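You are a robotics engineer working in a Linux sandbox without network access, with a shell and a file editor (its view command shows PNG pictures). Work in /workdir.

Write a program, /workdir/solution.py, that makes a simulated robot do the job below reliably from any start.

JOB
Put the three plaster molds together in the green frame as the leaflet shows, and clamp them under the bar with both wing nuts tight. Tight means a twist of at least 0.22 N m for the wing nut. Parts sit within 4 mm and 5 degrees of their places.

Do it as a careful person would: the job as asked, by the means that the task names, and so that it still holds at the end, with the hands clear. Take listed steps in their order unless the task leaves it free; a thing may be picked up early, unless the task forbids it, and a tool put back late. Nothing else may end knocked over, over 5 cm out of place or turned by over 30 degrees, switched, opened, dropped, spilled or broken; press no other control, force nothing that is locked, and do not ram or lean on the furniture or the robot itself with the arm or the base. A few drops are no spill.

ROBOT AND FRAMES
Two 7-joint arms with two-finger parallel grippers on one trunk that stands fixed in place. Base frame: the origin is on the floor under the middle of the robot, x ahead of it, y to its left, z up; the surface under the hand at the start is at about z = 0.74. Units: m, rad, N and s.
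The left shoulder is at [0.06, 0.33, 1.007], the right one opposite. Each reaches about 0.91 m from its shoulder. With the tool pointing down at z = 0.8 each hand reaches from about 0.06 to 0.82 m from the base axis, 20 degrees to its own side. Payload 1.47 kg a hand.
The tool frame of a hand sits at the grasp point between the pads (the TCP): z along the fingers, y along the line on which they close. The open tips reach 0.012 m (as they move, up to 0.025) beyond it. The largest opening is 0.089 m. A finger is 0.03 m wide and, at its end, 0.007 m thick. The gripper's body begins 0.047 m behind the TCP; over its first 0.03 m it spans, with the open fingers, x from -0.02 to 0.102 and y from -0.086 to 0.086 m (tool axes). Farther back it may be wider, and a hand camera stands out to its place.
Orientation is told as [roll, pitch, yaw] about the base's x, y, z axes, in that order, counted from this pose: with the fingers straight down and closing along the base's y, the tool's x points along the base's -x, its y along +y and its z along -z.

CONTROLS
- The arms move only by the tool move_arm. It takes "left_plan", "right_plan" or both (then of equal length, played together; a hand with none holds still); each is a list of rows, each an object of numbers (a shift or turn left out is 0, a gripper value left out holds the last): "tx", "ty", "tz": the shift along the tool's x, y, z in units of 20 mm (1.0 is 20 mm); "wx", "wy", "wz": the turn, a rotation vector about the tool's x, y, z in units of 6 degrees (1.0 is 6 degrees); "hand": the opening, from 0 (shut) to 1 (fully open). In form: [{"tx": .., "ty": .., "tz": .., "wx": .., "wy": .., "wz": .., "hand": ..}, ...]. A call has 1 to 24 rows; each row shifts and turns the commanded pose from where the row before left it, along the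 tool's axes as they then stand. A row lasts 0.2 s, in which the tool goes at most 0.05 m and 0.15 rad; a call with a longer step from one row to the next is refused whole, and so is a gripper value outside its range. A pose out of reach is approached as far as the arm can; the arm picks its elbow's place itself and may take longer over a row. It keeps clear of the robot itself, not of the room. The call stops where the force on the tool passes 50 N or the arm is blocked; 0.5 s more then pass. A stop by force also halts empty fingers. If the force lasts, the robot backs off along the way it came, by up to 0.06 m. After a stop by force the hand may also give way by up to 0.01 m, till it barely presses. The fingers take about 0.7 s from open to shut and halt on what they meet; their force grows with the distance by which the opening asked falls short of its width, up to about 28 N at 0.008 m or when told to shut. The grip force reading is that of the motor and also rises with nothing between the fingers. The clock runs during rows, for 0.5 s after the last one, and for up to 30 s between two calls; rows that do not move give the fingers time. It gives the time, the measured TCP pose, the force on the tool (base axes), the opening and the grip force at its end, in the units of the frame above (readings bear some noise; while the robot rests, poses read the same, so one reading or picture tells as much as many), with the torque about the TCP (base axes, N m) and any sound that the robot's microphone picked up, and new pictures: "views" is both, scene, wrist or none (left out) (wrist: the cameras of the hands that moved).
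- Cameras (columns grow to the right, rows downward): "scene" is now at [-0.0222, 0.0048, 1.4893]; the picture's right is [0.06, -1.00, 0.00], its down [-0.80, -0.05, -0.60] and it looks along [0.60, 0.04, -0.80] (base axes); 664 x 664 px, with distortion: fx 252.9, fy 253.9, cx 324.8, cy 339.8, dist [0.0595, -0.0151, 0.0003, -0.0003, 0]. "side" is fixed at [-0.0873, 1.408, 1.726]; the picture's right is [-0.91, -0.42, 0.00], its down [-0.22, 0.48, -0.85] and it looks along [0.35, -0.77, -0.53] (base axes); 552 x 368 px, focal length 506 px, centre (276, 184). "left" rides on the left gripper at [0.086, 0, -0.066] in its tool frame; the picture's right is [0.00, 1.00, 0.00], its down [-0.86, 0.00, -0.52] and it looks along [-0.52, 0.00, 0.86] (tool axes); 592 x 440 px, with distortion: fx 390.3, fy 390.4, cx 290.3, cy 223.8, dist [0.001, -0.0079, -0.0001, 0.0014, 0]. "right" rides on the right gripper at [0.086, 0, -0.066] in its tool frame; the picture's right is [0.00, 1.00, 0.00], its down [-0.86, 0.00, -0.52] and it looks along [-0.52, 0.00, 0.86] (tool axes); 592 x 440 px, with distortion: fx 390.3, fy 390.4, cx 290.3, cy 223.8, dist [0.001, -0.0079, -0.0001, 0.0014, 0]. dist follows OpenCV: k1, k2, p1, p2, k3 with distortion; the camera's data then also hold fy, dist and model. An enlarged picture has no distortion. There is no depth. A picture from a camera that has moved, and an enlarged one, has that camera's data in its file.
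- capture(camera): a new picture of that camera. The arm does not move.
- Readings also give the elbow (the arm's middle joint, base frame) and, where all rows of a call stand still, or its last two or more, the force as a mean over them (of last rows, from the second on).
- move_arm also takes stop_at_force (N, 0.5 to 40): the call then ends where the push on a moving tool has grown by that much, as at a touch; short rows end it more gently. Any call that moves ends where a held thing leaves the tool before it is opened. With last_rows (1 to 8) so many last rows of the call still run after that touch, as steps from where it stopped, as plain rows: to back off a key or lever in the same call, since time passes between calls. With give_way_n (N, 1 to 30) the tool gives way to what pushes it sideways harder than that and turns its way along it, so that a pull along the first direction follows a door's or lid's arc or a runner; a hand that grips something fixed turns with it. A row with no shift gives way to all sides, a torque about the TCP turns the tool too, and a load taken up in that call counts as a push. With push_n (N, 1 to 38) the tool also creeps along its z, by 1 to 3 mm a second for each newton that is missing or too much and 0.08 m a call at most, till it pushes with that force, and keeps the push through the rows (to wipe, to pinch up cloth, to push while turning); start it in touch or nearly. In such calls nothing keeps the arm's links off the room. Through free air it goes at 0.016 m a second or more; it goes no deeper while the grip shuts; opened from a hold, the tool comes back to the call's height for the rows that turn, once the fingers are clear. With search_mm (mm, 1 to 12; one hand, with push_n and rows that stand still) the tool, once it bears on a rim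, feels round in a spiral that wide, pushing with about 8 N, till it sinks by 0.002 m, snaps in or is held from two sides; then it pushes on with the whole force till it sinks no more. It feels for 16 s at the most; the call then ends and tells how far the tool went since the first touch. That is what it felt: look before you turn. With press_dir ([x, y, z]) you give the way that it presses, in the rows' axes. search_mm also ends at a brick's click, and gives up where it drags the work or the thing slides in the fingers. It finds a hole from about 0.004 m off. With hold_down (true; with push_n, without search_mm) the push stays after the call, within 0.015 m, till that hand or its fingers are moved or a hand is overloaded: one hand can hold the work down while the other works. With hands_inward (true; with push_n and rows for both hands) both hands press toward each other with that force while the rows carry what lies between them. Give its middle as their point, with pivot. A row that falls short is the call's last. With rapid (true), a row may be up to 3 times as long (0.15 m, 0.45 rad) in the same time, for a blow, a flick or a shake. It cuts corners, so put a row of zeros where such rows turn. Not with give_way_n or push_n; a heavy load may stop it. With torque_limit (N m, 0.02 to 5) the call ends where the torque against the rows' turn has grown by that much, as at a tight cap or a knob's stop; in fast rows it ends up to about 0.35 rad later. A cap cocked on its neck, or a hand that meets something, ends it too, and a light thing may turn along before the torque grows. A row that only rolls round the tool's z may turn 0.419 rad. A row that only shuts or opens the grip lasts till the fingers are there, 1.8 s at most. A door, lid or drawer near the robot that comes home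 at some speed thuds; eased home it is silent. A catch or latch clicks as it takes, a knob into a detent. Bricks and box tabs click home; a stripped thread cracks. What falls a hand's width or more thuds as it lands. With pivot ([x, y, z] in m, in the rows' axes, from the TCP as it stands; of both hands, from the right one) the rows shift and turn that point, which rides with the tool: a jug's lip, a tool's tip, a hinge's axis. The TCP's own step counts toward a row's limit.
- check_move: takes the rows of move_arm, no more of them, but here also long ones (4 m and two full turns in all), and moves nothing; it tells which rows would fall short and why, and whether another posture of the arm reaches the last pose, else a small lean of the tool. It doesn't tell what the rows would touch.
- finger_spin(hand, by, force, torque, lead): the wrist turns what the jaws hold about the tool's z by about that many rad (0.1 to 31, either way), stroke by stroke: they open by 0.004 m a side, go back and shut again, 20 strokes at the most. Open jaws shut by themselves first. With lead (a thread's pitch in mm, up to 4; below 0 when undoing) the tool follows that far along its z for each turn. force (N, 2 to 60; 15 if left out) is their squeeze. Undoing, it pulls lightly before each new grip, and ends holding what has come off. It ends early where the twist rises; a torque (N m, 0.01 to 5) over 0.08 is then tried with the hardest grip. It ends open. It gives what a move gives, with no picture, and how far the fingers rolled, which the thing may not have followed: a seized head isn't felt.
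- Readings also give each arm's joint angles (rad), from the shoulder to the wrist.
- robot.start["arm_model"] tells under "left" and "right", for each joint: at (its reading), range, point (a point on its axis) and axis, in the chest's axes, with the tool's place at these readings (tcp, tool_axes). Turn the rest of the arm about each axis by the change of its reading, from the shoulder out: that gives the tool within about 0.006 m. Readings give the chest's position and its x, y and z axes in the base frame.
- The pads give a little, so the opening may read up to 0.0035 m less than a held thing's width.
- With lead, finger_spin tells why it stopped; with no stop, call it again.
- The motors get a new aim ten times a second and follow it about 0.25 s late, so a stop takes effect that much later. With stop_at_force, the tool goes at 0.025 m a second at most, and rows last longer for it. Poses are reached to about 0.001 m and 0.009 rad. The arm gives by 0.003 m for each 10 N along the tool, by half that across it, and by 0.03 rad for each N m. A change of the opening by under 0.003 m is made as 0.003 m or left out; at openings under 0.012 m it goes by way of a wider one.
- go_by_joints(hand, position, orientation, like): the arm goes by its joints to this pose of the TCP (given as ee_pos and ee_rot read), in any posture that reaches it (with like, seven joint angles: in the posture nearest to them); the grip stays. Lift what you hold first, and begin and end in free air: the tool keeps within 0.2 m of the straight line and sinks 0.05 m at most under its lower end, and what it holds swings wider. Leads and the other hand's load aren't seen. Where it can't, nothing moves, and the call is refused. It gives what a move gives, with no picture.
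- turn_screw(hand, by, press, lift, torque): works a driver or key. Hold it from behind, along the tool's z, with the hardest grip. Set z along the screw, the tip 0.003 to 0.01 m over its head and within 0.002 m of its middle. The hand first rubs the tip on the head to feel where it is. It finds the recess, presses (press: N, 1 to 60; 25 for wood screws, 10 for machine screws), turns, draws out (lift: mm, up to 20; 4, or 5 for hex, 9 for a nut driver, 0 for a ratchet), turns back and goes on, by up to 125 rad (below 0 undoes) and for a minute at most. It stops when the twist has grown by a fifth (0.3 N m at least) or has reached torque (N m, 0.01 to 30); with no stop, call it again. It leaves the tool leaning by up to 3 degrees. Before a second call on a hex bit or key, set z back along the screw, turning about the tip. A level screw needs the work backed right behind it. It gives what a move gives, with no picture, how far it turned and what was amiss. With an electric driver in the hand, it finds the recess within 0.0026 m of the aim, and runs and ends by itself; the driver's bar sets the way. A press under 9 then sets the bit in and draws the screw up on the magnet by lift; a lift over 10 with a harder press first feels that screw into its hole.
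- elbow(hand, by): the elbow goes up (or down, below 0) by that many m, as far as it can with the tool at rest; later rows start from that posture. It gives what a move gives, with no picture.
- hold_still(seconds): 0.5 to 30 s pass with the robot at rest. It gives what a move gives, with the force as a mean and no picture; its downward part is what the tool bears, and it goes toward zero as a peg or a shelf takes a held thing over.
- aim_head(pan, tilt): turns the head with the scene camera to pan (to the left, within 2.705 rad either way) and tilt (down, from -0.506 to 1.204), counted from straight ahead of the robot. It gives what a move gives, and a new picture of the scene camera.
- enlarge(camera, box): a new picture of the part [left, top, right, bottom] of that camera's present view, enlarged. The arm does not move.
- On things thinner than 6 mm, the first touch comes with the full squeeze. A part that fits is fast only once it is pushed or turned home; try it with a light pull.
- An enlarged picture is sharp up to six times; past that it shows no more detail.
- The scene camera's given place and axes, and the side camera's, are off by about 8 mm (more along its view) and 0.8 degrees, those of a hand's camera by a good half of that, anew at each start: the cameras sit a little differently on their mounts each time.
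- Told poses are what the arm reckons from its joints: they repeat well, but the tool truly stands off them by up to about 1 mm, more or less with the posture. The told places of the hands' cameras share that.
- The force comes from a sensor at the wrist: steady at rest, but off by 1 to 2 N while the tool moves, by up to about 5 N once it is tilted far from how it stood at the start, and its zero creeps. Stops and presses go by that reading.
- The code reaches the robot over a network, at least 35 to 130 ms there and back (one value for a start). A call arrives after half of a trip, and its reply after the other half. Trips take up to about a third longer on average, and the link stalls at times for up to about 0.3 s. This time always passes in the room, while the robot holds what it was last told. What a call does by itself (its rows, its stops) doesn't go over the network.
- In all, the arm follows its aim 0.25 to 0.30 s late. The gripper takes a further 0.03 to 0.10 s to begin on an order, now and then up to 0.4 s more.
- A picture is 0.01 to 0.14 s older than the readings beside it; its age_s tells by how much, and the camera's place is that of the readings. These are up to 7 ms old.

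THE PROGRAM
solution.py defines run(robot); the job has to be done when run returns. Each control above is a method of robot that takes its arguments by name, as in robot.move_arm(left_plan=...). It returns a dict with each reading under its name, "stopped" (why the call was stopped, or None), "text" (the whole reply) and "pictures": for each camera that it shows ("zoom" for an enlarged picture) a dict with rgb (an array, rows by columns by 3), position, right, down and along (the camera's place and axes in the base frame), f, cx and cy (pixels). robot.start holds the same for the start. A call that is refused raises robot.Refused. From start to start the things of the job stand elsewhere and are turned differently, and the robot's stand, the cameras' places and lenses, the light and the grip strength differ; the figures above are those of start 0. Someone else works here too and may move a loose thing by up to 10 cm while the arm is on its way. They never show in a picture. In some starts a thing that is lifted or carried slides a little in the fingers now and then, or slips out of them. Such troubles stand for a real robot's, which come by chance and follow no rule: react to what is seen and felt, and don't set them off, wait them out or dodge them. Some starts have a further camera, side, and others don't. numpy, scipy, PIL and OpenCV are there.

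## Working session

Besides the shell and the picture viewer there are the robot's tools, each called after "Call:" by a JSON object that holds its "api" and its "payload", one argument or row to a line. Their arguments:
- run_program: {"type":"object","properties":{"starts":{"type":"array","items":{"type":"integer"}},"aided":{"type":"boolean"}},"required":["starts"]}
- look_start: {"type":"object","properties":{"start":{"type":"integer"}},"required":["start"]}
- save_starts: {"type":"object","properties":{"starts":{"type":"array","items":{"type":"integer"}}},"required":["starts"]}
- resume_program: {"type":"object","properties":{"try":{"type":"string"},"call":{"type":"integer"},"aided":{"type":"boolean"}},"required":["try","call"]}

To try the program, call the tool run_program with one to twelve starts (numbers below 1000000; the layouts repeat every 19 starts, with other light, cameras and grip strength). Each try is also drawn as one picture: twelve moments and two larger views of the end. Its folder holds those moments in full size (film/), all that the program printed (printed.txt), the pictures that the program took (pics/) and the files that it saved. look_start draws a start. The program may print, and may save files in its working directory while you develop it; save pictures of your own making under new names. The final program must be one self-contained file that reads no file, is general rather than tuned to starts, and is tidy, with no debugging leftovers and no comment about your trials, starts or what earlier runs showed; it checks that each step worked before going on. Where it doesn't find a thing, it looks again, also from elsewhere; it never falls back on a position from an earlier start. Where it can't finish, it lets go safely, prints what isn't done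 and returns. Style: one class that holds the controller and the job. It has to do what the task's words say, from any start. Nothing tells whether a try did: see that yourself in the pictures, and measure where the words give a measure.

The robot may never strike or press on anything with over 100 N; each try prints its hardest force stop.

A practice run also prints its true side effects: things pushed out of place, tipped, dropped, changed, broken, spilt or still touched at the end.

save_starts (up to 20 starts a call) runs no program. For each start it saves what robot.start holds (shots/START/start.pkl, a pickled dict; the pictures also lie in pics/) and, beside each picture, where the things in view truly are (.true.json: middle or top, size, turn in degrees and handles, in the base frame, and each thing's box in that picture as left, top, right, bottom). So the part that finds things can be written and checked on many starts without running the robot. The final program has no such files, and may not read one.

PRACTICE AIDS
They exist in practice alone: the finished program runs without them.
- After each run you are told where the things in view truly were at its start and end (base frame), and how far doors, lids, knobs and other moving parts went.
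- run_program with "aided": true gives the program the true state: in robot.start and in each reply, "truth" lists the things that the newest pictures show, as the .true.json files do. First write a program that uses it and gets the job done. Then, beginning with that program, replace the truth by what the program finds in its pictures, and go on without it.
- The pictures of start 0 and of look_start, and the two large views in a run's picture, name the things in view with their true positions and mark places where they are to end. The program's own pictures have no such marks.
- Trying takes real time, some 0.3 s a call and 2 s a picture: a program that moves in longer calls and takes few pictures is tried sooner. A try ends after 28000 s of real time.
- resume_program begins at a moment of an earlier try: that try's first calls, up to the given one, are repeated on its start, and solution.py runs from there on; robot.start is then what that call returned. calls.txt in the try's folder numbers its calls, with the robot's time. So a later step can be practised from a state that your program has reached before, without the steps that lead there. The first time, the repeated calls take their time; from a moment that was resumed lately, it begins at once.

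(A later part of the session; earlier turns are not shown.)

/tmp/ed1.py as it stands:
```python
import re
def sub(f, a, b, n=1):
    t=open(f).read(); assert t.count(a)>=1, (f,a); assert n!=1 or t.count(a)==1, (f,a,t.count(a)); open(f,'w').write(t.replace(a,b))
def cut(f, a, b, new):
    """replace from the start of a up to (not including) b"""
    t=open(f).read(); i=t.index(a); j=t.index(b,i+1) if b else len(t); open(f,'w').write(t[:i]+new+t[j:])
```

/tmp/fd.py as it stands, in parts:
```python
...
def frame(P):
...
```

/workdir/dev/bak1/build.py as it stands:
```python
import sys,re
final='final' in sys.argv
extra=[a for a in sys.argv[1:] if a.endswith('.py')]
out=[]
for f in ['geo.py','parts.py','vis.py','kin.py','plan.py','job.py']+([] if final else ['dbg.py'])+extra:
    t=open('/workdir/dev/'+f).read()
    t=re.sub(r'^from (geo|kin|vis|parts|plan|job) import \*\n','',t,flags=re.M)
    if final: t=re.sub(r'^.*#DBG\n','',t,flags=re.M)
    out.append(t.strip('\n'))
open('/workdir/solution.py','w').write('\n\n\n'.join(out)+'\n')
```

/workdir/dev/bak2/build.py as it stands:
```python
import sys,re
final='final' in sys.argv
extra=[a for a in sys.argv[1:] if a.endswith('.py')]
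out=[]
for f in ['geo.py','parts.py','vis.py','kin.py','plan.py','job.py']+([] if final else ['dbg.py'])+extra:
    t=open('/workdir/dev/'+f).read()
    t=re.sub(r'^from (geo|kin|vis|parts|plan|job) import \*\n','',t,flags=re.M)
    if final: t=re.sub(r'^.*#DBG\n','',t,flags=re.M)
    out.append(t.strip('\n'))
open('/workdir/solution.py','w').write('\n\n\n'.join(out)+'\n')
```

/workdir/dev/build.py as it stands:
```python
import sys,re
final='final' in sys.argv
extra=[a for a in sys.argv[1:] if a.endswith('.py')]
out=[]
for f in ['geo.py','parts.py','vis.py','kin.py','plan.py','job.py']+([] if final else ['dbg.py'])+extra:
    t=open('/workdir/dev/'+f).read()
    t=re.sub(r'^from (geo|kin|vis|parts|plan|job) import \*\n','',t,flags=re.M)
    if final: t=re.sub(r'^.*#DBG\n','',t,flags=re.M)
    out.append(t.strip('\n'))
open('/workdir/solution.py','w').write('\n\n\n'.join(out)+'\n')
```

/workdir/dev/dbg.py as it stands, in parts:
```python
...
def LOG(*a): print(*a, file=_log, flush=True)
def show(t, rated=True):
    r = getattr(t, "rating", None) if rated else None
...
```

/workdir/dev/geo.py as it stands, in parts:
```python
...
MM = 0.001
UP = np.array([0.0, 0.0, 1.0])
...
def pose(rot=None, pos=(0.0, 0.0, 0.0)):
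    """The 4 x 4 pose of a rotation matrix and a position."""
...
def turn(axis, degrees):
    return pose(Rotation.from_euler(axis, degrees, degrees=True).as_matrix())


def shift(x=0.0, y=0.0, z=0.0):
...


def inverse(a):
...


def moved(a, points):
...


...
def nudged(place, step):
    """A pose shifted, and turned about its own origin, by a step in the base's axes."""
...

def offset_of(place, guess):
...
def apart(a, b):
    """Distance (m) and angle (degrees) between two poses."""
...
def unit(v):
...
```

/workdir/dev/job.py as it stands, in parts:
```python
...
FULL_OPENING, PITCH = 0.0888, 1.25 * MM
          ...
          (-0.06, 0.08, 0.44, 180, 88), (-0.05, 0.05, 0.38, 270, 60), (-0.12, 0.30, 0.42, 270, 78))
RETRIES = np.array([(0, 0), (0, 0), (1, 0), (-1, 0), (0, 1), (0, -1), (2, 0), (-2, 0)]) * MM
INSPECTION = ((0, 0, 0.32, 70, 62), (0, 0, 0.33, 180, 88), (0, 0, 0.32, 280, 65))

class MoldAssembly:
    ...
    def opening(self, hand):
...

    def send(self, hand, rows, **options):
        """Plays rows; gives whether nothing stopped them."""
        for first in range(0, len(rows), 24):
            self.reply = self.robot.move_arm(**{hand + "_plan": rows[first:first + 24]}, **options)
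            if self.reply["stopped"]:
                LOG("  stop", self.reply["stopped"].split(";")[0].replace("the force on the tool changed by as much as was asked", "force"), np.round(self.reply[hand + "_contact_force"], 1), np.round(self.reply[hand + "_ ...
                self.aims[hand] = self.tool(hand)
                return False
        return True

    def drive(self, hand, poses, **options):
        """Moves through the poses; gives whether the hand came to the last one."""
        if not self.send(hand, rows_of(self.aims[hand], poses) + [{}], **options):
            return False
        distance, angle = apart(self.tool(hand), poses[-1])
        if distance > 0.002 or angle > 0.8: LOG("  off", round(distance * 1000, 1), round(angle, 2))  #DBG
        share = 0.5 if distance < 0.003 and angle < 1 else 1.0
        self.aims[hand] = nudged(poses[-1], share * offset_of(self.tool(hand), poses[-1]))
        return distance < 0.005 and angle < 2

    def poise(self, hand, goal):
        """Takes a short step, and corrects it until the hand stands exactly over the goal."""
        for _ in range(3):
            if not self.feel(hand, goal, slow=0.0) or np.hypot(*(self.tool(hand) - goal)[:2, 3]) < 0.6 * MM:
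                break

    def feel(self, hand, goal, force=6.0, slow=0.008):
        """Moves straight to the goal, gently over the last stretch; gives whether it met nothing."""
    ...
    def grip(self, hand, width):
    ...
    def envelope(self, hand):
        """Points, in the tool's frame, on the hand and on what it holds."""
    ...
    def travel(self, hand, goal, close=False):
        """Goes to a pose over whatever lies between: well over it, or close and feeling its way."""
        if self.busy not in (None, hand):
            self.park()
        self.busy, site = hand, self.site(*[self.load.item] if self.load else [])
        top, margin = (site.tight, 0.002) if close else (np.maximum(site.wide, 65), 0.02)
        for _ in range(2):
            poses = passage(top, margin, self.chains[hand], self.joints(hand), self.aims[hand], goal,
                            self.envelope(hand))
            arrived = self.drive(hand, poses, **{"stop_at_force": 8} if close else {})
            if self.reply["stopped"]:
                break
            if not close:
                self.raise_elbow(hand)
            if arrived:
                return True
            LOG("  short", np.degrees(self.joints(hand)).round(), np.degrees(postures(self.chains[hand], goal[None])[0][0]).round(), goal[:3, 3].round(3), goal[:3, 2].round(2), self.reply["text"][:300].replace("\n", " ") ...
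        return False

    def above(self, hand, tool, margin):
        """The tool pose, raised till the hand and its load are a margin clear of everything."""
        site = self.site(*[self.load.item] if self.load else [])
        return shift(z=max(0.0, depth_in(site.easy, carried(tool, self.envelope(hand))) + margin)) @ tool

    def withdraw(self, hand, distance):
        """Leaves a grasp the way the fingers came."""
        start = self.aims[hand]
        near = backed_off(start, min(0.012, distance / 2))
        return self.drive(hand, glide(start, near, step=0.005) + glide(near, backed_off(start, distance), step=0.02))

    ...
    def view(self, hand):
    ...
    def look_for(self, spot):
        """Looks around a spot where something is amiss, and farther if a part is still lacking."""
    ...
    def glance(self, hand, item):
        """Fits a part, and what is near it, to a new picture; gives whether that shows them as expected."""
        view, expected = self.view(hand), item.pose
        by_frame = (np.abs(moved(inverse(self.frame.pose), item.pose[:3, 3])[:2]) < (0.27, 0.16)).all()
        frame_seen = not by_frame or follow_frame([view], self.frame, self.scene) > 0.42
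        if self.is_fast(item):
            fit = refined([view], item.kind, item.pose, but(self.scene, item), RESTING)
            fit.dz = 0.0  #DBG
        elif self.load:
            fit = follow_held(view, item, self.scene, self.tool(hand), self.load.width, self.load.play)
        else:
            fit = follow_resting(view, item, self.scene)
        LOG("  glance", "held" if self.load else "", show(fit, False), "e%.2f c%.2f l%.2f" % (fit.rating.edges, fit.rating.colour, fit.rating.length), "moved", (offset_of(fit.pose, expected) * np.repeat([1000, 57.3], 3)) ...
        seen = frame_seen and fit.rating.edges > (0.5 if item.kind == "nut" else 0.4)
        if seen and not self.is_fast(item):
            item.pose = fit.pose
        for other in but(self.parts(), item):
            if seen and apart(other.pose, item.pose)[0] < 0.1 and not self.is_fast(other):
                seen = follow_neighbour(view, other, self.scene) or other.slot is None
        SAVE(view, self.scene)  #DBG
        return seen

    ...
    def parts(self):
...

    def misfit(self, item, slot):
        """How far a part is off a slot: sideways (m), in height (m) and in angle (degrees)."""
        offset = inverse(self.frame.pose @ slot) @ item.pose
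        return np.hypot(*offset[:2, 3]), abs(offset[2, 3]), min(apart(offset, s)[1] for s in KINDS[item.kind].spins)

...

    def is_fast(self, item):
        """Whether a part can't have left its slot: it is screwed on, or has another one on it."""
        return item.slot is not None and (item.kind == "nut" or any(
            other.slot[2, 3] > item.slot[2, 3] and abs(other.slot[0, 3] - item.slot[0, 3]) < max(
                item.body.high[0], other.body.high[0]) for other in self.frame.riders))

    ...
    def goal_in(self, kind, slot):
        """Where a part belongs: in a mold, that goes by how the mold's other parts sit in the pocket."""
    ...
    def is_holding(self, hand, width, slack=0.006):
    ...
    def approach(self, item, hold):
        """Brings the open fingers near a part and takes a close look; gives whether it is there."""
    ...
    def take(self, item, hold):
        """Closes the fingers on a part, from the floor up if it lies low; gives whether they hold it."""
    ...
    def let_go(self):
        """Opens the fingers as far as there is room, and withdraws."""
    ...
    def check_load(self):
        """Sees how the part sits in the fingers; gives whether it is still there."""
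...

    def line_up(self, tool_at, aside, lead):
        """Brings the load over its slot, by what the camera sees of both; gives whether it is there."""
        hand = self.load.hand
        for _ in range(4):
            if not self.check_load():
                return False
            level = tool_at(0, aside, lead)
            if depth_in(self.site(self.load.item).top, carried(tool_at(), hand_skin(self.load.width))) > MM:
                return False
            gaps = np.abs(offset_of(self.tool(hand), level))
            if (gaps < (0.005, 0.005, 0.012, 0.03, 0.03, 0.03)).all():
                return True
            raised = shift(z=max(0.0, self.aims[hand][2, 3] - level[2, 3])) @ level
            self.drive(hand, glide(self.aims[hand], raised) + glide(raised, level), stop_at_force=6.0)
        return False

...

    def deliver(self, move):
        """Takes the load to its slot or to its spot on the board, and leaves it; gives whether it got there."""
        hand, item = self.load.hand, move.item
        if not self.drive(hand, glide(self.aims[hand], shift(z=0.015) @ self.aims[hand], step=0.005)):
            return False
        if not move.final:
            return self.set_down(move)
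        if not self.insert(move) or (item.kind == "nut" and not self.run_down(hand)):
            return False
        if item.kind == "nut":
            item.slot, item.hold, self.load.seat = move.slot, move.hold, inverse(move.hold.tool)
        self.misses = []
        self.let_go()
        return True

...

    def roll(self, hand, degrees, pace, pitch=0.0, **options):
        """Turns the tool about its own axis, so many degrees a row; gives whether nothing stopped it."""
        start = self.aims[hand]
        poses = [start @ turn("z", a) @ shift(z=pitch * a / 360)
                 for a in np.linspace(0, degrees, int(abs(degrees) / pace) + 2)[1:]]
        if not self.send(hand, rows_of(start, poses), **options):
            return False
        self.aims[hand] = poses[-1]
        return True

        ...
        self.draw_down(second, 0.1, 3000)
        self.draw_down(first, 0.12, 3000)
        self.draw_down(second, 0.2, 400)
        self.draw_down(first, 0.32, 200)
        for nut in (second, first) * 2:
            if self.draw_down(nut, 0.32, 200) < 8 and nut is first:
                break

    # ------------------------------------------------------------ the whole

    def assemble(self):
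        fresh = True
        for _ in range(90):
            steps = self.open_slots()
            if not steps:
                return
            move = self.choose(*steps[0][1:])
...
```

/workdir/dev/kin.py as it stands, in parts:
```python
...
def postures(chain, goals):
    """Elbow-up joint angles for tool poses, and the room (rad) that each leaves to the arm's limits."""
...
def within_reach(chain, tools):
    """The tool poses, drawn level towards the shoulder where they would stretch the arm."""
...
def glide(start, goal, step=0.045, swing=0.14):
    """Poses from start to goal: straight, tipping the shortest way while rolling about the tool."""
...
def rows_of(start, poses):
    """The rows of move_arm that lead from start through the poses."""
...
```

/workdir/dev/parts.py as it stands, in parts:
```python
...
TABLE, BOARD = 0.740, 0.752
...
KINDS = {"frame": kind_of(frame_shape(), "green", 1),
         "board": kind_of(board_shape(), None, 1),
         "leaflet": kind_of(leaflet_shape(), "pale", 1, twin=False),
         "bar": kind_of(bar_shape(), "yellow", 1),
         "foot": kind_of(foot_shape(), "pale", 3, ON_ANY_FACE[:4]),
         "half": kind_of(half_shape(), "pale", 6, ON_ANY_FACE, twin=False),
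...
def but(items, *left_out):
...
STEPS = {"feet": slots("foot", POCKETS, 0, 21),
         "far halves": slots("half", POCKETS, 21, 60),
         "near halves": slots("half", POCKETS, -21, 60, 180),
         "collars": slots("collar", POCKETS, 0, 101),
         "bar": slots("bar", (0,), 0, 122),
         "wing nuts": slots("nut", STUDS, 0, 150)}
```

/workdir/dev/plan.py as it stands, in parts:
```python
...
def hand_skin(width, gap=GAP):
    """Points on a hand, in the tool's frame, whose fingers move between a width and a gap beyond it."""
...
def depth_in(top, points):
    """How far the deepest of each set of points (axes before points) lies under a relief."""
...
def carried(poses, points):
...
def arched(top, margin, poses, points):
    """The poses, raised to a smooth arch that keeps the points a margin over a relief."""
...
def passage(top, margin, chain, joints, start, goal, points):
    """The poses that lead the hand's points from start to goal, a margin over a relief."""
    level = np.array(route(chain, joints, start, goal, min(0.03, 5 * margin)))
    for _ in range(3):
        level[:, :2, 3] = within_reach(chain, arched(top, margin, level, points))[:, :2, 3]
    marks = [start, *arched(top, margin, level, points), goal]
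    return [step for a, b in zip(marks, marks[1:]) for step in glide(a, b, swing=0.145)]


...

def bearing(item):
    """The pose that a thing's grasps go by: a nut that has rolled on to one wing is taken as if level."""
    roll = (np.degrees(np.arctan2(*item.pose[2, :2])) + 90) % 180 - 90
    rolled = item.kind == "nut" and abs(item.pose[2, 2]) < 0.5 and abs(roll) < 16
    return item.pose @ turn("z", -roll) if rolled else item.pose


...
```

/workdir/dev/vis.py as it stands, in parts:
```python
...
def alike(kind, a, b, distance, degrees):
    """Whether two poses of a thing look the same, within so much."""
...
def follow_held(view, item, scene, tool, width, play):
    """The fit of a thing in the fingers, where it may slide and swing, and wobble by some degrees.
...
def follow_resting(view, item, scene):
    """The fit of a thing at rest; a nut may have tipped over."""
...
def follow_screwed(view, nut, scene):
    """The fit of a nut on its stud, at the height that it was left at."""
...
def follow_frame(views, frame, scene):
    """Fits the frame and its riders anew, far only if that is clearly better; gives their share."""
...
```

```bash
cd /workdir/dev && cat > /tmp/e3.py <<'EOF'
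exec(open('/tmp/ed1.py').read())
K,P,J='/workdir/dev/kin.py','/workdir/dev/plan.py','/workdir/dev/job.py'
sub(P,'''    marks = [start, *arched(top, margin, level, points), goal]
''','''    arch = arched(top, margin, level, points)
    marks = [start, arch[0], *arch, arch[-1], goal]
''')
cut(J,'''    def send(self''','''    def poise(self''','''    def send(self, hand, rows, **options):
        """Plays rows; gives whether nothing stopped them."""
        self.reply = self.robot.move_arm(**{hand + "_plan": rows}, **options)
        if self.reply["stopped"]:
            LOG("  stop", self.reply["stopped"].split(";")[0].replace("the force on the tool changed by as much as was asked", "force"), np.round(self.reply[hand + "_contact_force"], 1), np.round(self.reply[hand + "_ft_torque"], 3))  #DBG
            self.aims[hand] = self.tool(hand)
        return not self.reply["stopped"]

    def drive(self, hand, poses, **options):
        """Moves through the poses; gives whether the hand came to the last one."""
        for leg in (poses[first:first + 23] for first in range(0, len(poses), 23)):
            if not self.send(hand, rows_of(self.aims[hand], leg) + [{}], **options):
                return False
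            distance, angle = apart(self.tool(hand), leg[-1])
            if distance > 0.002 or angle > 0.8: LOG("  off", round(distance * 1000, 1), round(angle, 2))  #DBG
            if distance > 0.005 or angle > 2:
                self.aims[hand] = self.tool(hand)
                return False
            self.aims[hand] = leg[-1]
        share = 0.5 if distance < 0.003 and angle < 1 else 1.0
        self.aims[hand] = nudged(poses[-1], share * offset_of(self.tool(hand), poses[-1]))
        return True

''')
sub(J,'''        for _ in range(2):
            poses = passage(''','''        for _ in range(3):
            poses = passage(''')
cut(J,'''    def above(self''','''    def withdraw(self''','''    def above(self, hand, tool, margin):
        """The tool pose, kept in reach and raised till the hand and its load are a margin clear of everything."""
        site = self.site(*[self.load.item] if self.load else [])
        for _ in range(3):
            tool = within_reach(self.chains[hand], tool)
            tool = shift(z=max(0.0, depth_in(site.easy, carried(tool, self.envelope(hand))) + margin)) @ tool
        return tool

''')
cut(J,'''        frame_seen = not by_frame or''','''        for other in but(self.parts(), item):''','''        frame_seen = not by_frame or follow_frame([view], self.frame, self.scene) > 0.35
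        screwed = item.kind == "nut" and item.slot is not None
        if screwed:
            fit = follow_screwed(view, item, self.scene)
        elif self.load:
            fit = follow_held(view, item, self.scene, self.tool(hand), self.load.width, self.load.play)
        else:
            fit = follow_resting(view, item, self.scene)
        LOG("  glance", "held" if self.load else "", show(fit, False), "e%.2f c%.2f l%.2f" % (fit.rating.edges, fit.rating.colour, fit.rating.length), "moved", (offset_of(fit.pose, expected) * np.repeat([1000, 57.3], 3)).round(1), "dz", round(1000 * fit.dz, 1))  #DBG
        seen = (frame_seen or screwed) and fit.rating.edges > (0.5 if item.kind == "nut" else 0.4)
        if seen:
            item.pose = fit.pose
''')
sub(J,'''        view, expected = self.view(hand), item.pose
''','''        view = self.view(hand)
        expected = item.pose  #DBG
''')
sub(J,'''RETRIES = np.array([(0, 0), (0, 0), (1, 0), (-1, 0), (0, 1), (0, -1), (2, 0), (-2, 0)]) * MM
''','''RETRIES = np.array([(0, 0), (0, 0), (1.5, 0), (-1.5, 0), (0, 1.2), (0, -1.2), (3, 0), (-3, 0)]) * MM
''')
cut(J,'''    def line_up(self''','''    def deliver(self''','''    def tool_for(self, move, aside=0.0, up=0.0):
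        """The tool pose that has the load in its slot, or so far aside and up from there."""
        return self.goal_in(move.item.kind, move.slot) @ shift(0, aside, up) @ move.spin @ inverse(self.load.seat)

    def line_up(self, move, aside, lead):
        """Brings the load over its slot, by what the camera sees of both; gives whether it is there."""
        hand, load = self.load.hand, self.load
        for _ in range(4):
            if not self.check_load():
                return False
            if load.item.kind == "nut":
                if not alike("nut", load.seat, inverse(move.hold.tool), 0.008, 7):
                    return False
                load.seat = hung_straight(load.seat, move.hold.tool)
            level = self.tool_for(move, aside, lead)
            if depth_in(self.site(load.item).top, carried(self.tool_for(move), hand_skin(load.width))) > MM:
                return False
            gaps = np.abs(offset_of(self.tool(hand), level))
            if (gaps < (0.005, 0.005, 0.012, 0.03, 0.03, 0.03)).all():
                return True
            raised = shift(z=max(0.0, self.aims[hand][2, 3] - level[2, 3])) @ level
            self.drive(hand, glide(self.aims[hand], raised) + glide(raised, level), stop_at_force=6.0)
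        return False

    def lower(self, hand, seated, lead, forces):
        """Lowers the load from over a pose until it rests; gives how far over that pose it does."""
        self.poise(hand, shift(z=lead - 0.003) @ seated)
        LOG("  poised", (offset_of(self.tool(hand), shift(z=lead - 0.003) @ seated) * np.repeat([1000, 57.3], 3)).round(1))  #DBG
        for force in forces:
            self.feel(hand, shift(z=-0.005) @ seated, force, 0.013)
            LOG("  height", (offset_of(self.tool(hand), seated) * np.repeat([1000, 57.3], 3)).round(1))  #DBG
            if self.tool(hand)[2, 3] - seated[2, 3] < 1.8 * MM:
                break
        return self.tool(hand)[2, 3] - seated[2, 3]

    def insert(self, move):
        """Seats the load in its slot, and leaves the fingers on it; gives whether it went home. A mold's
        first half goes in clear of the recess's rim and then slides to it; the second comes from outside."""
        hand, kind = self.load.hand, move.item.kind
        move.spin = inverse(self.goal_in(kind, move.slot)) @ move.target
        if kind == "nut":
            joints = postures(self.chains[hand], (move.target @ inverse(self.load.seat))[None])[0][0]
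            move.spin = move.spin @ turn("z", np.degrees(self.chains[hand].sense * joints[6]) + 90)
        paired = any(item.kind == "half" and item.slot[0, 3] == move.slot[0, 3] for item in self.frame.riders)
        aside, entry = (0.0, 0.0) if kind != "half" else (0.004, 0.4 * MM) if paired else (-1.5 * MM, -1.5 * MM)
        lead = 0.036 if kind == "bar" else 0.012
        if not self.travel(hand, self.above(hand, self.tool_for(move, aside, lead), 0.01)):
            return False
        for x, y in RETRIES:
            if not self.line_up(move, aside, lead):
                return False
            across, zero = unit(self.aims[hand][:3, 1] * (1, 1, 0)), self.reply[hand + "_contact_force"][2]
            seated = shift(*x * np.cross(across, UP) + y * across) @ self.tool_for(move, entry)
            height = self.lower(hand, seated, lead, (4.0,) if kind == "nut" else (6.0, 10.0))
            if kind == "nut" and not -1.5 * MM < height < 2.2 * MM:
                self.load.seat = shift(z=height - 0.5 * MM) @ self.load.seat
            elif self.start_thread(hand, zero) if kind == "nut" else height < 2.4 * MM:
                if entry < 0:
                    raised = shift(z=0.5 * MM) @ self.aims[hand]
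                    way = (self.tool_for(move, 0.3 * MM) - self.tool_for(move, entry))[:3, 3]
                    self.drive(hand, [raised] + glide(raised, shift(*way) @ raised, step=MM), stop_at_force=4.0)
                return True
            self.drive(hand, glide(self.aims[hand], shift(z=lead) @ seated, step=0.005))
        return False

''')
sub(P,'''def bearing(item):''','''def hung_straight(seat, grasp):
    """A nut's seat in the fingers, with its base where it is but turned as the grasp would have it."""
    base = KINDS["nut"].body.low * UP
    return shift(*moved(seat, base) - moved(inverse(grasp), base)) @ inverse(grasp)


def bearing(item):''')
sub(J,'''        if not self.insert(move) or (item.kind == "nut" and not self.run_down(hand)):
            return False
        if item.kind == "nut":
            item.slot, item.hold, self.load.seat = move.slot, move.hold, inverse(move.hold.tool)
''','''        if not self.insert(move):
            return False
        if item.kind == "nut":
            item.slot, item.hold = move.slot, move.hold
            self.run_down(hand, move.hold)
''')
cut(J,'''    def roll(self''','''    # ------------------------------------------------------------ the whole''','''    def roll(self, hand, degrees, pace, pitch=0.0, axis=np.eye(4), **options):
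        """Turns the tool about its own axis or one beside it, so many degrees a row; gives whether
        nothing stopped it."""
        start = self.aims[hand]
        poses = [start @ axis @ turn("z", a) @ shift(z=pitch * a / 360) @ inverse(axis)
                 for a in np.linspace(0, degrees, int(abs(degrees) / pace) + 2)[1:]]
        self.aims[hand] = poses[-1]
        return self.send(hand, rows_of(start, poses), **options)

    def stroke_left(self, hand):
        """How far (degrees) the wrist can still turn a nut clockwise."""
        return 150 - np.degrees(self.chains[hand].sense * self.joints(hand)[6])

    def start_thread(self, hand, zero):
        """Turns a nut on to its stud under a light push; gives whether it then bears a pull."""
        axis = shift(*self.load.seat[:2, 3])
        self.roll(hand, 180, 8, axis=axis, push_n=4)
        start = self.tool(hand)
        for _ in range(8):
            self.send(hand, [{"tz": -0.06}, {}, {}])
            pull = zero - self.reply[hand + "_contact_force"][2]
            LOG("  pull", round(pull, 1), (1000 * (self.tool(hand) - start)[:3, 3]).round(1))  #DBG
            if pull > 3.5 or self.tool(hand)[2, 3] - start[2, 3] > 0.003:
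                break
        self.aims[hand] = shift(z=0.3 * MM * pull) @ self.tool(hand)
        if pull > 3.5:
            self.drive(hand, [start])
        else:
            self.roll(hand, -180, 8, axis=axis)
        return pull > 3.5

    def regrip(self, hand, degrees=-180):
        """Lets go of a nut's wings and takes them again half a turn off."""
        self.grip(hand, 0.058)
        self.roll(hand, degrees, 23)
        self.grip(hand, 0.0)
        LOG("  regrip", self.opening(hand), np.round(self.reply[hand + "_contact_force"], 1), np.round(self.reply[hand + "_ft_torque"], 3), self.tool(hand)[:3, 3].round(4))  #DBG
        if not self.is_holding(hand, self.load.width):
            raise RuntimeError("the fingers lost a wing nut on its stud")

    def screw(self, hand, degrees, limit):
        """Screws the nut in the fingers on, stroke by stroke; gives whether the twist stayed under the limit."""
        while degrees > 0:
            if self.stroke_left(hand) < min(degrees, 90):
                self.regrip(hand)
            stroke = min(degrees, self.stroke_left(hand))
            if not self.roll(hand, stroke, 16, PITCH, torque_limit=limit):
                return False
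            degrees -= stroke
        return True

    def run_down(self, hand, hold):
        """Takes a started nut by its middle, and screws it down to a little over the bar."""
        centred, self.load.seat = self.aims[hand] @ self.load.seat @ hold.tool, inverse(hold.tool)
        self.grip(hand, 0.058)
        self.drive(hand, [centred])
        self.regrip(hand)
        self.screw(hand, 1440, 0.15)

    def twist(self, hand, zero, torque):
        """Turns a nut that is down, step by step, until it resists with the torque."""
        turned, felt = 0.0, [0.0, 0.0]
        while np.mean(felt[-2:]) < torque:
            step = np.clip((torque - felt[-1]) / 0.025, 2, min(15, 2 + turned / 2))
            if not self.screw(hand, step, 0.6):
                break
            turned += step
            felt.append(self.reply[hand + "_ft_torque"][2] - zero)
            if turned > 900:
                raise RuntimeError("a wing nut doesn't get tight")
        LOG("  twisted", torque, round(turned, 1), np.round(felt[2:], 2))  #DBG

    def take_screwed(self, nut):
        """Takes a nut on its stud by the wings; gives the hand, and what its torque reads with no load."""
        hand = nut.hold.hand
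        holds = [Record(**dict(vars(nut.hold), tool=spin @ nut.hold.tool)) for spin in KINDS["nut"].spins]
        LOG("DRAW", show(nut, False), hand, "t", self.reply["t"])  #DBG
        for _ in range(4):
            angles = postures(self.chains[hand], np.array([nut.pose @ hold.tool for hold in holds]))[0][:, 6]
            hold = holds[np.abs(self.chains[hand].sense * angles + 0.6).argmin()]
            if self.approach(nut, hold):
                zero = self.reply[hand + "_ft_torque"][2]
                if self.take(nut, hold):
                    return hand, zero
            self.look_for(nut.pose[:3, 3])
        raise RuntimeError("a wing nut can't be taken on its stud")

    def tighten(self):
        """Draws the nuts down in turns, so that the bar stays level, and checks that they are down."""
        near, far = sorted((item for item in self.parts() if item.kind == "nut"),
                           key=lambda nut: nut.hold.hand != self.busy)
        for nut in (near, far):
            hand, _ = self.take_screwed(nut)
            if self.screw(hand, 3000, 0.12):
                raise RuntimeError("a wing nut doesn't come down on the bar")
            if nut is near:
                if self.stroke_left(hand) > 165:
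                    self.regrip(hand, 180)
                self.roll(hand, -150, 20, PITCH)
            self.let_go()
        for nut, torque in ((near, 0.18), (far, 0.3), (near, 0.34), (far, 0.34)):
            self.twist(*self.take_screwed(nut), torque)
            self.let_go()
        LOG("nuts at", [round(1000 * (nut.pose[2, 3] - BOARD), 1) for nut in (near, far)])  #DBG
        if max(near.pose[2, 3], far.pose[2, 3]) > BOARD + 0.147:
            raise RuntimeError("a wing nut has jammed over the bar")

''')
EOF
python /tmp/e3.py && python build.py && ./py -c "
import sys; sys.path.insert(0,'/workdir'); import os; os.chdir('/tmp'); import solution; print('ok')"
```

```text
ok
```

```bash
cd /workdir/dev && cat > /tmp/e4.py <<'EOF'
exec(open('/tmp/ed1.py').read())
J='/workdir/dev/job.py'
sub(J,"shift(z=lead) @ seated, step=0.005))","shift(z=max(lead, height + 0.005)) @ seated, step=0.005))")
sub(J,'''        hand, load = self.load.hand, self.load
        for _ in range(4):
            if not self.check_load():
                return False
''','''        hand, load, below = self.load.hand, self.load, but(self.frame.riders, self.load.item)
        for _ in range(4):
            if not (self.check_load() and all(self.sits_in(item, item.slot) for item in below)):
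                return False
''')
cut(J,'''    def misfit(self''','''    def is_fast(self''','''    def misfit(self, item, slot):  #DBG
        offset = inverse(self.frame.pose @ slot) @ item.pose  #DBG
        return np.hypot(*offset[:2, 3]), abs(offset[2, 3]), min(apart(offset, s)[1] for s in KINDS[item.kind].spins)  #DBG
    def sits_in(self, item, slot):
        """Whether a part is where a slot would have it; a nut is noted when it is screwed on."""
        offset = inverse(self.frame.pose @ slot) @ item.pose
        if item.kind == "nut":
            return item.slot is slot
        return np.hypot(*offset[:2, 3]) < 0.004 and abs(offset[2, 3]) < 0.003 and alike(item.kind, offset, np.eye(4), 1, 4)

    def take_stock(self):
        """Notes which parts sit in their slots, and so ride with the frame."""
        for item in self.parts():
            item.slot = next((slot for kind, places in STEPS.values() for slot in places
                              if kind == item.kind and self.sits_in(item, slot)), None)
        self.frame.riders = [item for item in self.parts() if item.slot is not None]

''')
EOF
python /tmp/e4.py && python build.py && grep -n "misfit" job.py | cut -c1-120
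```

```text
277:    def misfit(self, item, slot):  #DBG
549:            if move.final and item.kind != "nut": LOG("  misfit", (np.array(self.misfit(item, move.slot)) * (1000, 1
```

Call:
{"api": "run_program", "payload": {
  "starts": [41,42,43,44]
}}

```text
start 41: the program ran to its end; ended at 1399 s after 653 calls; force stops 0; side effects: none; picture: runs/021_start41/film.png
truly, at the start (base frame, m): mold foot middle [0.571, 0.326, 0.762], turned -110.0 degrees; mold half middle [0.472, 0.249, 0.785], turned 170.0 degrees; mold half middle [0.61, -0.312, 0.766], turned -105.0 degrees; mold collar middle [0.398, -0.433, 0.758], turned 129.0 degrees; mold foot middle [0.409, 0.326, 0.763], turned 77.0 degrees; mold half middle [0.399, 0.24, 0.785], turned -90.0 degrees; mold half middle [0.423, -0.214, 0.785], turned 170.0 degrees; mold collar middle [0.548, -0.359, 0.764], turned -55.0 degrees; mold foot middle [0.276, 0.369, 0.763], turned -67.0 degrees; mold half middle [0.313, 0.239, 0.785], turned -10.0 degrees; mold half middle [0.279, -0.233, 0.785], turned 82.0 degrees; mold collar middle [0.3, -0.428, 0.758], turned -178.0 degrees; clamp bar middle [0.34, 0.0, 0.761], turned -90.0 degrees; wing nut middle [0.265, -0.017, 0.759], turned 152.0 degrees; wing nut middle [0.252, 0.041, 0.759], turned 135.0 degrees; mold frame middle [0.46, 0.0, 0.821], turned -90.0 degrees
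truly, at the end (base frame, m): mold foot middle [0.459, 0.088, 0.773], turned -90.0 degrees; mold half middle [0.48, 0.001, 0.812], turned -90.0 degrees; mold half middle [0.439, 0.089, 0.812], turned 90.0 degrees; mold collar middle [0.461, 0.001, 0.852], turned -90.0 degrees; mold foot middle [0.46, 0.001, 0.773], turned 90.0 degrees; mold half middle [0.479, 0.088, 0.812], turned -90.0 degrees; mold half middle [0.48, -0.086, 0.812], turned -90.0 degrees; mold collar middle [0.46, -0.087, 0.852], turned -90.0 degrees; mold foot middle [0.46, -0.087, 0.773], turned -90.0 degrees; mold half middle [0.44, 0.0, 0.812], turned 90.0 degrees; mold half middle [0.44, -0.086, 0.812], turned 90.0 degrees; mold collar middle [0.459, 0.089, 0.852], turned 90.0 degrees; clamp bar middle [0.459, 0.001, 0.873], turned -90.0 degrees; wing nut middle [0.459, -0.149, 0.894], turned -137.0 degrees; wing nut middle [0.459, 0.151, 0.894], turned 24.0 degrees
The molds are together and clamped.

start 42: the program ran to its end; ended at 1271 s after 586 calls; force stops 0; side effects: none; picture: runs/021_start42/film.png
truly, at the start (base frame, m): mold foot middle [0.589, 0.312, 0.759], turned 66.0 degrees; mold half middle [0.482, 0.232, 0.785], turned 11.0 degrees; mold half middle [0.501, -0.24, 0.785], turned 90.0 degrees; mold collar middle [0.538, -0.427, 0.758], turned 4.0 degrees; mold foot middle [0.4, 0.335, 0.763], turned -90.0 degrees; mold half middle [0.399, 0.245, 0.785], turned -10.0 degrees; mold half middle [0.401, -0.24, 0.785], turned 90.0 degrees; mold collar middle [0.404, -0.42, 0.752], turned -87.0 degrees; mold foot middle [0.274, 0.388, 0.763], turned 73.0 degrees; mold half middle [0.293, 0.3, 0.785], turned 37.0 degrees; mold half middle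 [0.313, -0.226, 0.785], turned -45.0 degrees; mold collar middle [0.28, -0.411, 0.76], turned -39.0 degrees; clamp bar middle [0.34, 0.0, 0.761], turned -90.0 degrees; wing nut middle [0.262, 0.16, 0.759], turned -150.0 degrees; wing nut middle [0.261, -0.069, 0.759], turned -173.0 degrees; mold frame middle [0.46, 0.0, 0.821], turned -90.0 degrees
truly, at the end (base frame, m): mold foot middle [0.461, -0.001, 0.773], turned 90.0 degrees; mold half middle [0.482, 0.0, 0.812], turned -90.0 degrees; mold half middle [0.442, -0.001, 0.812], turned 90.0 degrees; mold collar middle [0.462, -0.088, 0.852], turned 90.0 degrees; mold foot middle [0.461, 0.087, 0.773], turned -90.0 degrees; mold half middle [0.481, 0.087, 0.812], turned -90.0 degrees; mold half middle [0.442, -0.088, 0.812], turned 90.0 degrees; mold collar middle [0.461, 0.087, 0.852], turned 90.0 degrees; mold foot middle [0.461, -0.088, 0.773], turned -90.0 degrees; mold half middle [0.442, 0.087, 0.812], turned 90.0 degrees; mold half middle [0.482, -0.088, 0.812], turned -90.0 degrees; mold collar middle [0.462, 0.0, 0.852], turned -90.0 degrees; clamp bar middle [0.461, 0.001, 0.873], turned -90.0 degrees; wing nut middle [0.46, 0.149, 0.894], turned 28.0 degrees; wing nut middle [0.461, -0.151, 0.894], turned 42.0 degrees
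The molds are together and clamped.

start 43: the program ran to its end; ended at 1836 s after 818 calls; force stops 0; side effects: none; picture: runs/021_start43/film.png
truly, at the start (base frame, m): mold foot middle [0.7, 0.406, 0.758], turned -63.0 degrees; mold half middle [0.599, 0.29, 0.785], turned -90.0 degrees; mold half middle [0.601, -0.19, 0.785], turned 90.0 degrees; mold collar middle [0.603, -0.312, 0.764], turned 27.0 degrees; mold foot middle [0.532, 0.374, 0.763], turned 100.0 degrees; mold half middle [0.499, 0.29, 0.785], turned -90.0 degrees; mold half middle [0.537, -0.165, 0.785], turned 88.0 degrees; mold collar middle [0.426, -0.375, 0.759], turned -19.0 degrees; mold foot middle [0.37, 0.446, 0.762], turned 115.0 degrees; mold half middle [0.414, 0.309, 0.785], turned -5.0 degrees; mold half middle [0.346, -0.199, 0.785], turned -80.0 degrees; mold collar middle [0.385, -0.285, 0.764], turned -90.0 degrees; clamp bar middle [0.44, 0.05, 0.761], turned -90.0 degrees; wing nut middle [0.368, -0.055, 0.759], turned 68.0 degrees; wing nut middle [0.351, 0.04, 0.759], turned 94.0 degrees; mold board middle [0.5, 0.05, 0.746], turned -90.0 degrees
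truly, at the end (base frame, m): mold foot middle [0.561, -0.039, 0.773], turned -90.0 degrees; mold half middle [0.582, 0.138, 0.812], turned -90.0 degrees; mold half middle [0.541, 0.049, 0.812], turned 90.0 degrees; mold collar middle [0.562, -0.039, 0.852], turned -90.0 degrees; mold foot middle [0.561, 0.05, 0.773], turned 90.0 degrees; mold half middle [0.581, 0.049, 0.812], turned -90.0 degrees; mold half middle [0.542, -0.039, 0.812], turned 90.0 degrees; mold collar middle [0.562, 0.137, 0.852], turned 90.0 degrees; mold foot middle [0.561, 0.138, 0.773], turned 90.0 degrees; mold half middle [0.542, 0.138, 0.812], turned 90.0 degrees; mold half middle [0.581, -0.039, 0.812], turned -90.0 degrees; mold collar middle [0.562, 0.05, 0.852], turned -90.0 degrees; clamp bar middle [0.562, 0.05, 0.873], turned -90.0 degrees; wing nut middle [0.56, -0.1, 0.894], turned -114.0 degrees; wing nut middle [0.561, 0.2, 0.894], turned 32.0 degrees
The molds are together and clamped.

start 44: the program ran to its end; ended at 1147 s after 508 calls; force stops 0; side effects: none; picture: runs/021_start44/film.png
truly, at the start (base frame, m): mold foot middle [0.625, 0.395, 0.761], turned 57.0 degrees; mold half middle [0.601, 0.265, 0.785], turned 148.0 degrees; mold half middle [0.662, -0.218, 0.773], turned 137.0 degrees; mold collar middle [0.581, -0.32, 0.764], turned -33.0 degrees; mold foot middle [0.45, 0.385, 0.763], turned -90.0 degrees; mold half middle [0.449, 0.29, 0.785], turned -90.0 degrees; mold half middle [0.468, -0.16, 0.785], turned 96.0 degrees; mold collar middle [0.45, -0.285, 0.764], turned -90.0 degrees; mold foot middle [0.303, 0.429, 0.763], turned 169.0 degrees; mold half middle [0.303, 0.329, 0.785], turned 81.0 degrees; mold half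 middle [0.337, -0.193, 0.785], turned -107.0 degrees; mold collar middle [0.401, -0.381, 0.758], turned 175.0 degrees; clamp bar middle [0.39, 0.05, 0.761], turned -90.0 degrees; wing nut middle [0.338, 0.262, 0.759], turned 40.0 degrees; wing nut middle [0.32, -0.344, 0.753], turned -163.0 degrees; mold frame middle [0.51, 0.05, 0.821], turned -90.0 degrees
truly, at the end (base frame, m): mold foot middle [0.51, 0.138, 0.773], turned -91.0 degrees; mold half middle [0.53, 0.138, 0.812], turned -91.0 degrees; mold half middle [0.489, -0.038, 0.812], turned 90.0 degrees; mold collar middle [0.51, 0.05, 0.853], turned -91.0 degrees; mold foot middle [0.509, 0.049, 0.773], turned -91.0 degrees; mold half middle [0.49, 0.05, 0.812], turned 89.0 degrees; mold half middle [0.529, 0.049, 0.812], turned -91.0 degrees; mold collar middle [0.508, -0.038, 0.853], turned -90.0 degrees; mold foot middle [0.508, -0.038, 0.773], turned 90.0 degrees; mold half middle [0.491, 0.138, 0.812], turned 89.0 degrees; mold half middle [0.529, -0.038, 0.812], turned -90.0 degrees; mold collar middle [0.51, 0.138, 0.853], turned -91.0 degrees; clamp bar middle [0.508, 0.05, 0.874], turned -91.0 degrees; wing nut middle [0.507, -0.1, 0.896], turned -62.0 degrees; wing nut middle [0.32, -0.344, 0.753], turned -162.0 degrees
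Stopped, as no way was found to go on with the wing nuts. Not done: wing nuts, tightening.
```

```bash
cd /workdir/runs; for s in 41 42 43 44; do echo "== $s"; grep -c "^MOVE" 021_start$s/log.txt; grep "^SURVEY\|^LOOK\|twisted\|nuts at\|short\|forget\|^  off\|^END\|  pull" 021_start$s/log.txt | cut -c1-200; done
```

```text
== 41
25
SURVEY t 19.3
  forget foot [275.4, 370.3, 763.0] yaw 113.3 tilt 0.0 R0.80/1.00/3.31
LOOK FOR [0.298 0.375 0.865] ['foot'] t 207.3
  off 2.3 0.17
  off 2.0 0.34
LOOK FOR [0.487 0.242 0.752] [] t 873.3
  pull -2.9 [-0.1  0.   0. ]
  pull -1.0 [-0.1  0.   0. ]
  pull 1.1 [-0.1  0.1  0. ]
  pull 3.0 [-0.1  0.1  0. ]
  pull 4.8 [-0.1  0.1  0. ]
  off 2.7 0.15
  off 3.4 0.29
  pull -0.5 [0. 0. 0.]
  pull 1.2 [0. 0. 0.]
  pull 3.2 [0.  0.1 0. ]
  pull 5.2 [0.  0.1 0. ]
  off 2.3 0.09
  off 3.9 0.33
  twisted 0.18 85.5 [0.05 0.04 0.06 0.05 0.05 0.07 0.09 0.07 0.06 0.08 0.08 0.09 0.11 0.08 0.1  0.11 0.14 0.14 0.1  0.16 0.13 0.17 0.18 0.15 0.18 0.2 ]
  twisted 0.3 4.0 [0.36 0.39]
  twisted 0.34 50.7 [0.11 0.16 0.24 0.26 0.28 0.22 0.2  0.22 0.33 0.34 0.3  0.24 0.31 0.28 0.39 0.35]
  twisted 0.34 0.0 []
nuts at [np.float64(142.0), np.float64(139.7)]
END t 1399.3
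== 42
19
SURVEY t 18.6
  off 2.7 0.48
  off 3.9 0.61
  pull -2.7 [ 0.  -0.1  0. ]
  pull -0.9 [ 0.  -0.1  0. ]
  pull 2.8 [ 0.  -0.1  0. ]
  pull 4.7 [ 0.  -0.2  0. ]
  off 3.7 0.41
  off 4.0 0.41
  pull -0.8 [0.1 0.  0. ]
  pull 0.9 [0.1 0.  0. ]
  pull 2.9 [0.1 0.  0. ]
  pull 4.7 [0.1 0.  0. ]
  off 4.0 0.48
  off 3.8 0.29
  twisted 0.18 95.9 [0.04 0.05 0.05 0.06 0.06 0.05 0.06 0.07 0.08 0.09 0.08 0.1  0.11 0.09 0.08 0.09 0.12 0.11 0.15 0.1  0.12 0.17 0.17 0.16 0.15 0.09 0.14 0.16 0.2 ]
  twisted 0.3 4.0 [0.3  0.32]
  twisted 0.34 39.8 [0.21 0.24 0.23 0.24 0.28 0.25 0.32 0.28 0.3  0.29 0.3  0.3  0.29 0.36 0.38]
  twisted 0.34 4.0 [0.51 0.56]
nuts at [np.float64(140.9), np.float64(141.1)]
END t 1270.9
== 43
29
SURVEY t 17.1
  off 2.3 0.15
  off 2.2 0.21
  forget nut [517.3, -187.6, 764.0] yaw 111.1 tilt 0.0 R0.64/0.93/1.29
LOOK FOR [ 0.536 -0.171  0.899] ['nut'] t 720.4
  off 2.7 0.43
  pull -1.4 [0.1 0.  0. ]
  pull 0.1 [0.2 0.  0. ]
  pull 1.5 [0.2 0.  0. ]
  pull 5.0 [0.2 0.  0. ]
  off 3.5 0.52
  off 4.4 0.42
LOOK FOR [0.406 0.042 0.76 ] [] t 990.8
  forget nut [408.1, 59.8, 759.2] yaw 4.6 tilt 119.0 R0.64/0.94/1.29
SURVEY t 1047.0
  off 2.1 0.36
SURVEY t 1210.5
SURVEY t 1364.1
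  off 2.5 0.21
  off 2.5 0.15
  pull -0.6 [ 0.  -0.1  0. ]
  pull 1.1 [ 0.  -0.1  0. ]
  pull 2.8 [-0.1 -0.1  0. ]
  pull 4.5 [-0.1 -0.1  0. ]
  off 3.9 0.37
  off 2.2 0.46
  off 2.4 0.36
  twisted 0.18 55.9 [0.05 0.04 0.07 0.08 0.06 0.08 0.1  0.1  0.11 0.09 0.13 0.13 0.14 0.15 0.12 0.17 0.18 0.16 0.2 ]
  twisted 0.3 15.0 [0.2  0.22 0.23 0.25 0.3  0.3 ]
  off 2.7 0.28
  off 3.1 0.19
  twisted 0.34 13.8 [0.25 0.29 0.27 0.3  0.35 0.38]
  off 2.5 0.17
  off 2.6 0.06
  twisted 0.34 4.0 [0.39 0.43]
nuts at [np.float64(140.6), np.float64(141.5)]
END t 1836.3
== 44
21
SURVEY t 18.2
  off 2.1 0.31
LOOK FOR [ 0.509 -0.038  0.853] [] t 530.0
  forget collar [401.9, -381.0, 758.3] yaw 174.8 tilt 8.3 R0.80/0.96/1.70
LOOK FOR [ 0.437 -0.368  0.872] ['collar'] t 632.5
  forget nut [319.6, -345.2, 755.4] yaw -164.2 tilt 92.0 R0.53/0.69/0.78
  forget collar [414.6, -380.8, 758.0] yaw 7.3 tilt 8.1 R0.86/0.94/1.55
LOOK FOR [ 0.425 -0.364  0.867] ['collar'] t 675.1
  forget nut [527.3, -188.2, 764.0] yaw 92.0 tilt 0.0 R0.70/0.90/1.26
LOOK FOR [ 0.529 -0.164  0.91 ] ['nut'] t 880.9
  pull -3.5 [0.1 0.1 0. ]
  pull -1.8 [0.1 0.1 0. ]
  pull 1.5 [0.1 0.1 0. ]
  pull 3.2 [0.1 0.1 0. ]
  pull 4.8 [0.  0.1 0. ]
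  off 3.6 0.38
SURVEY t 1051.8
  off 2.3 0.52
  off 2.4 0.52
END t 1147.2
```

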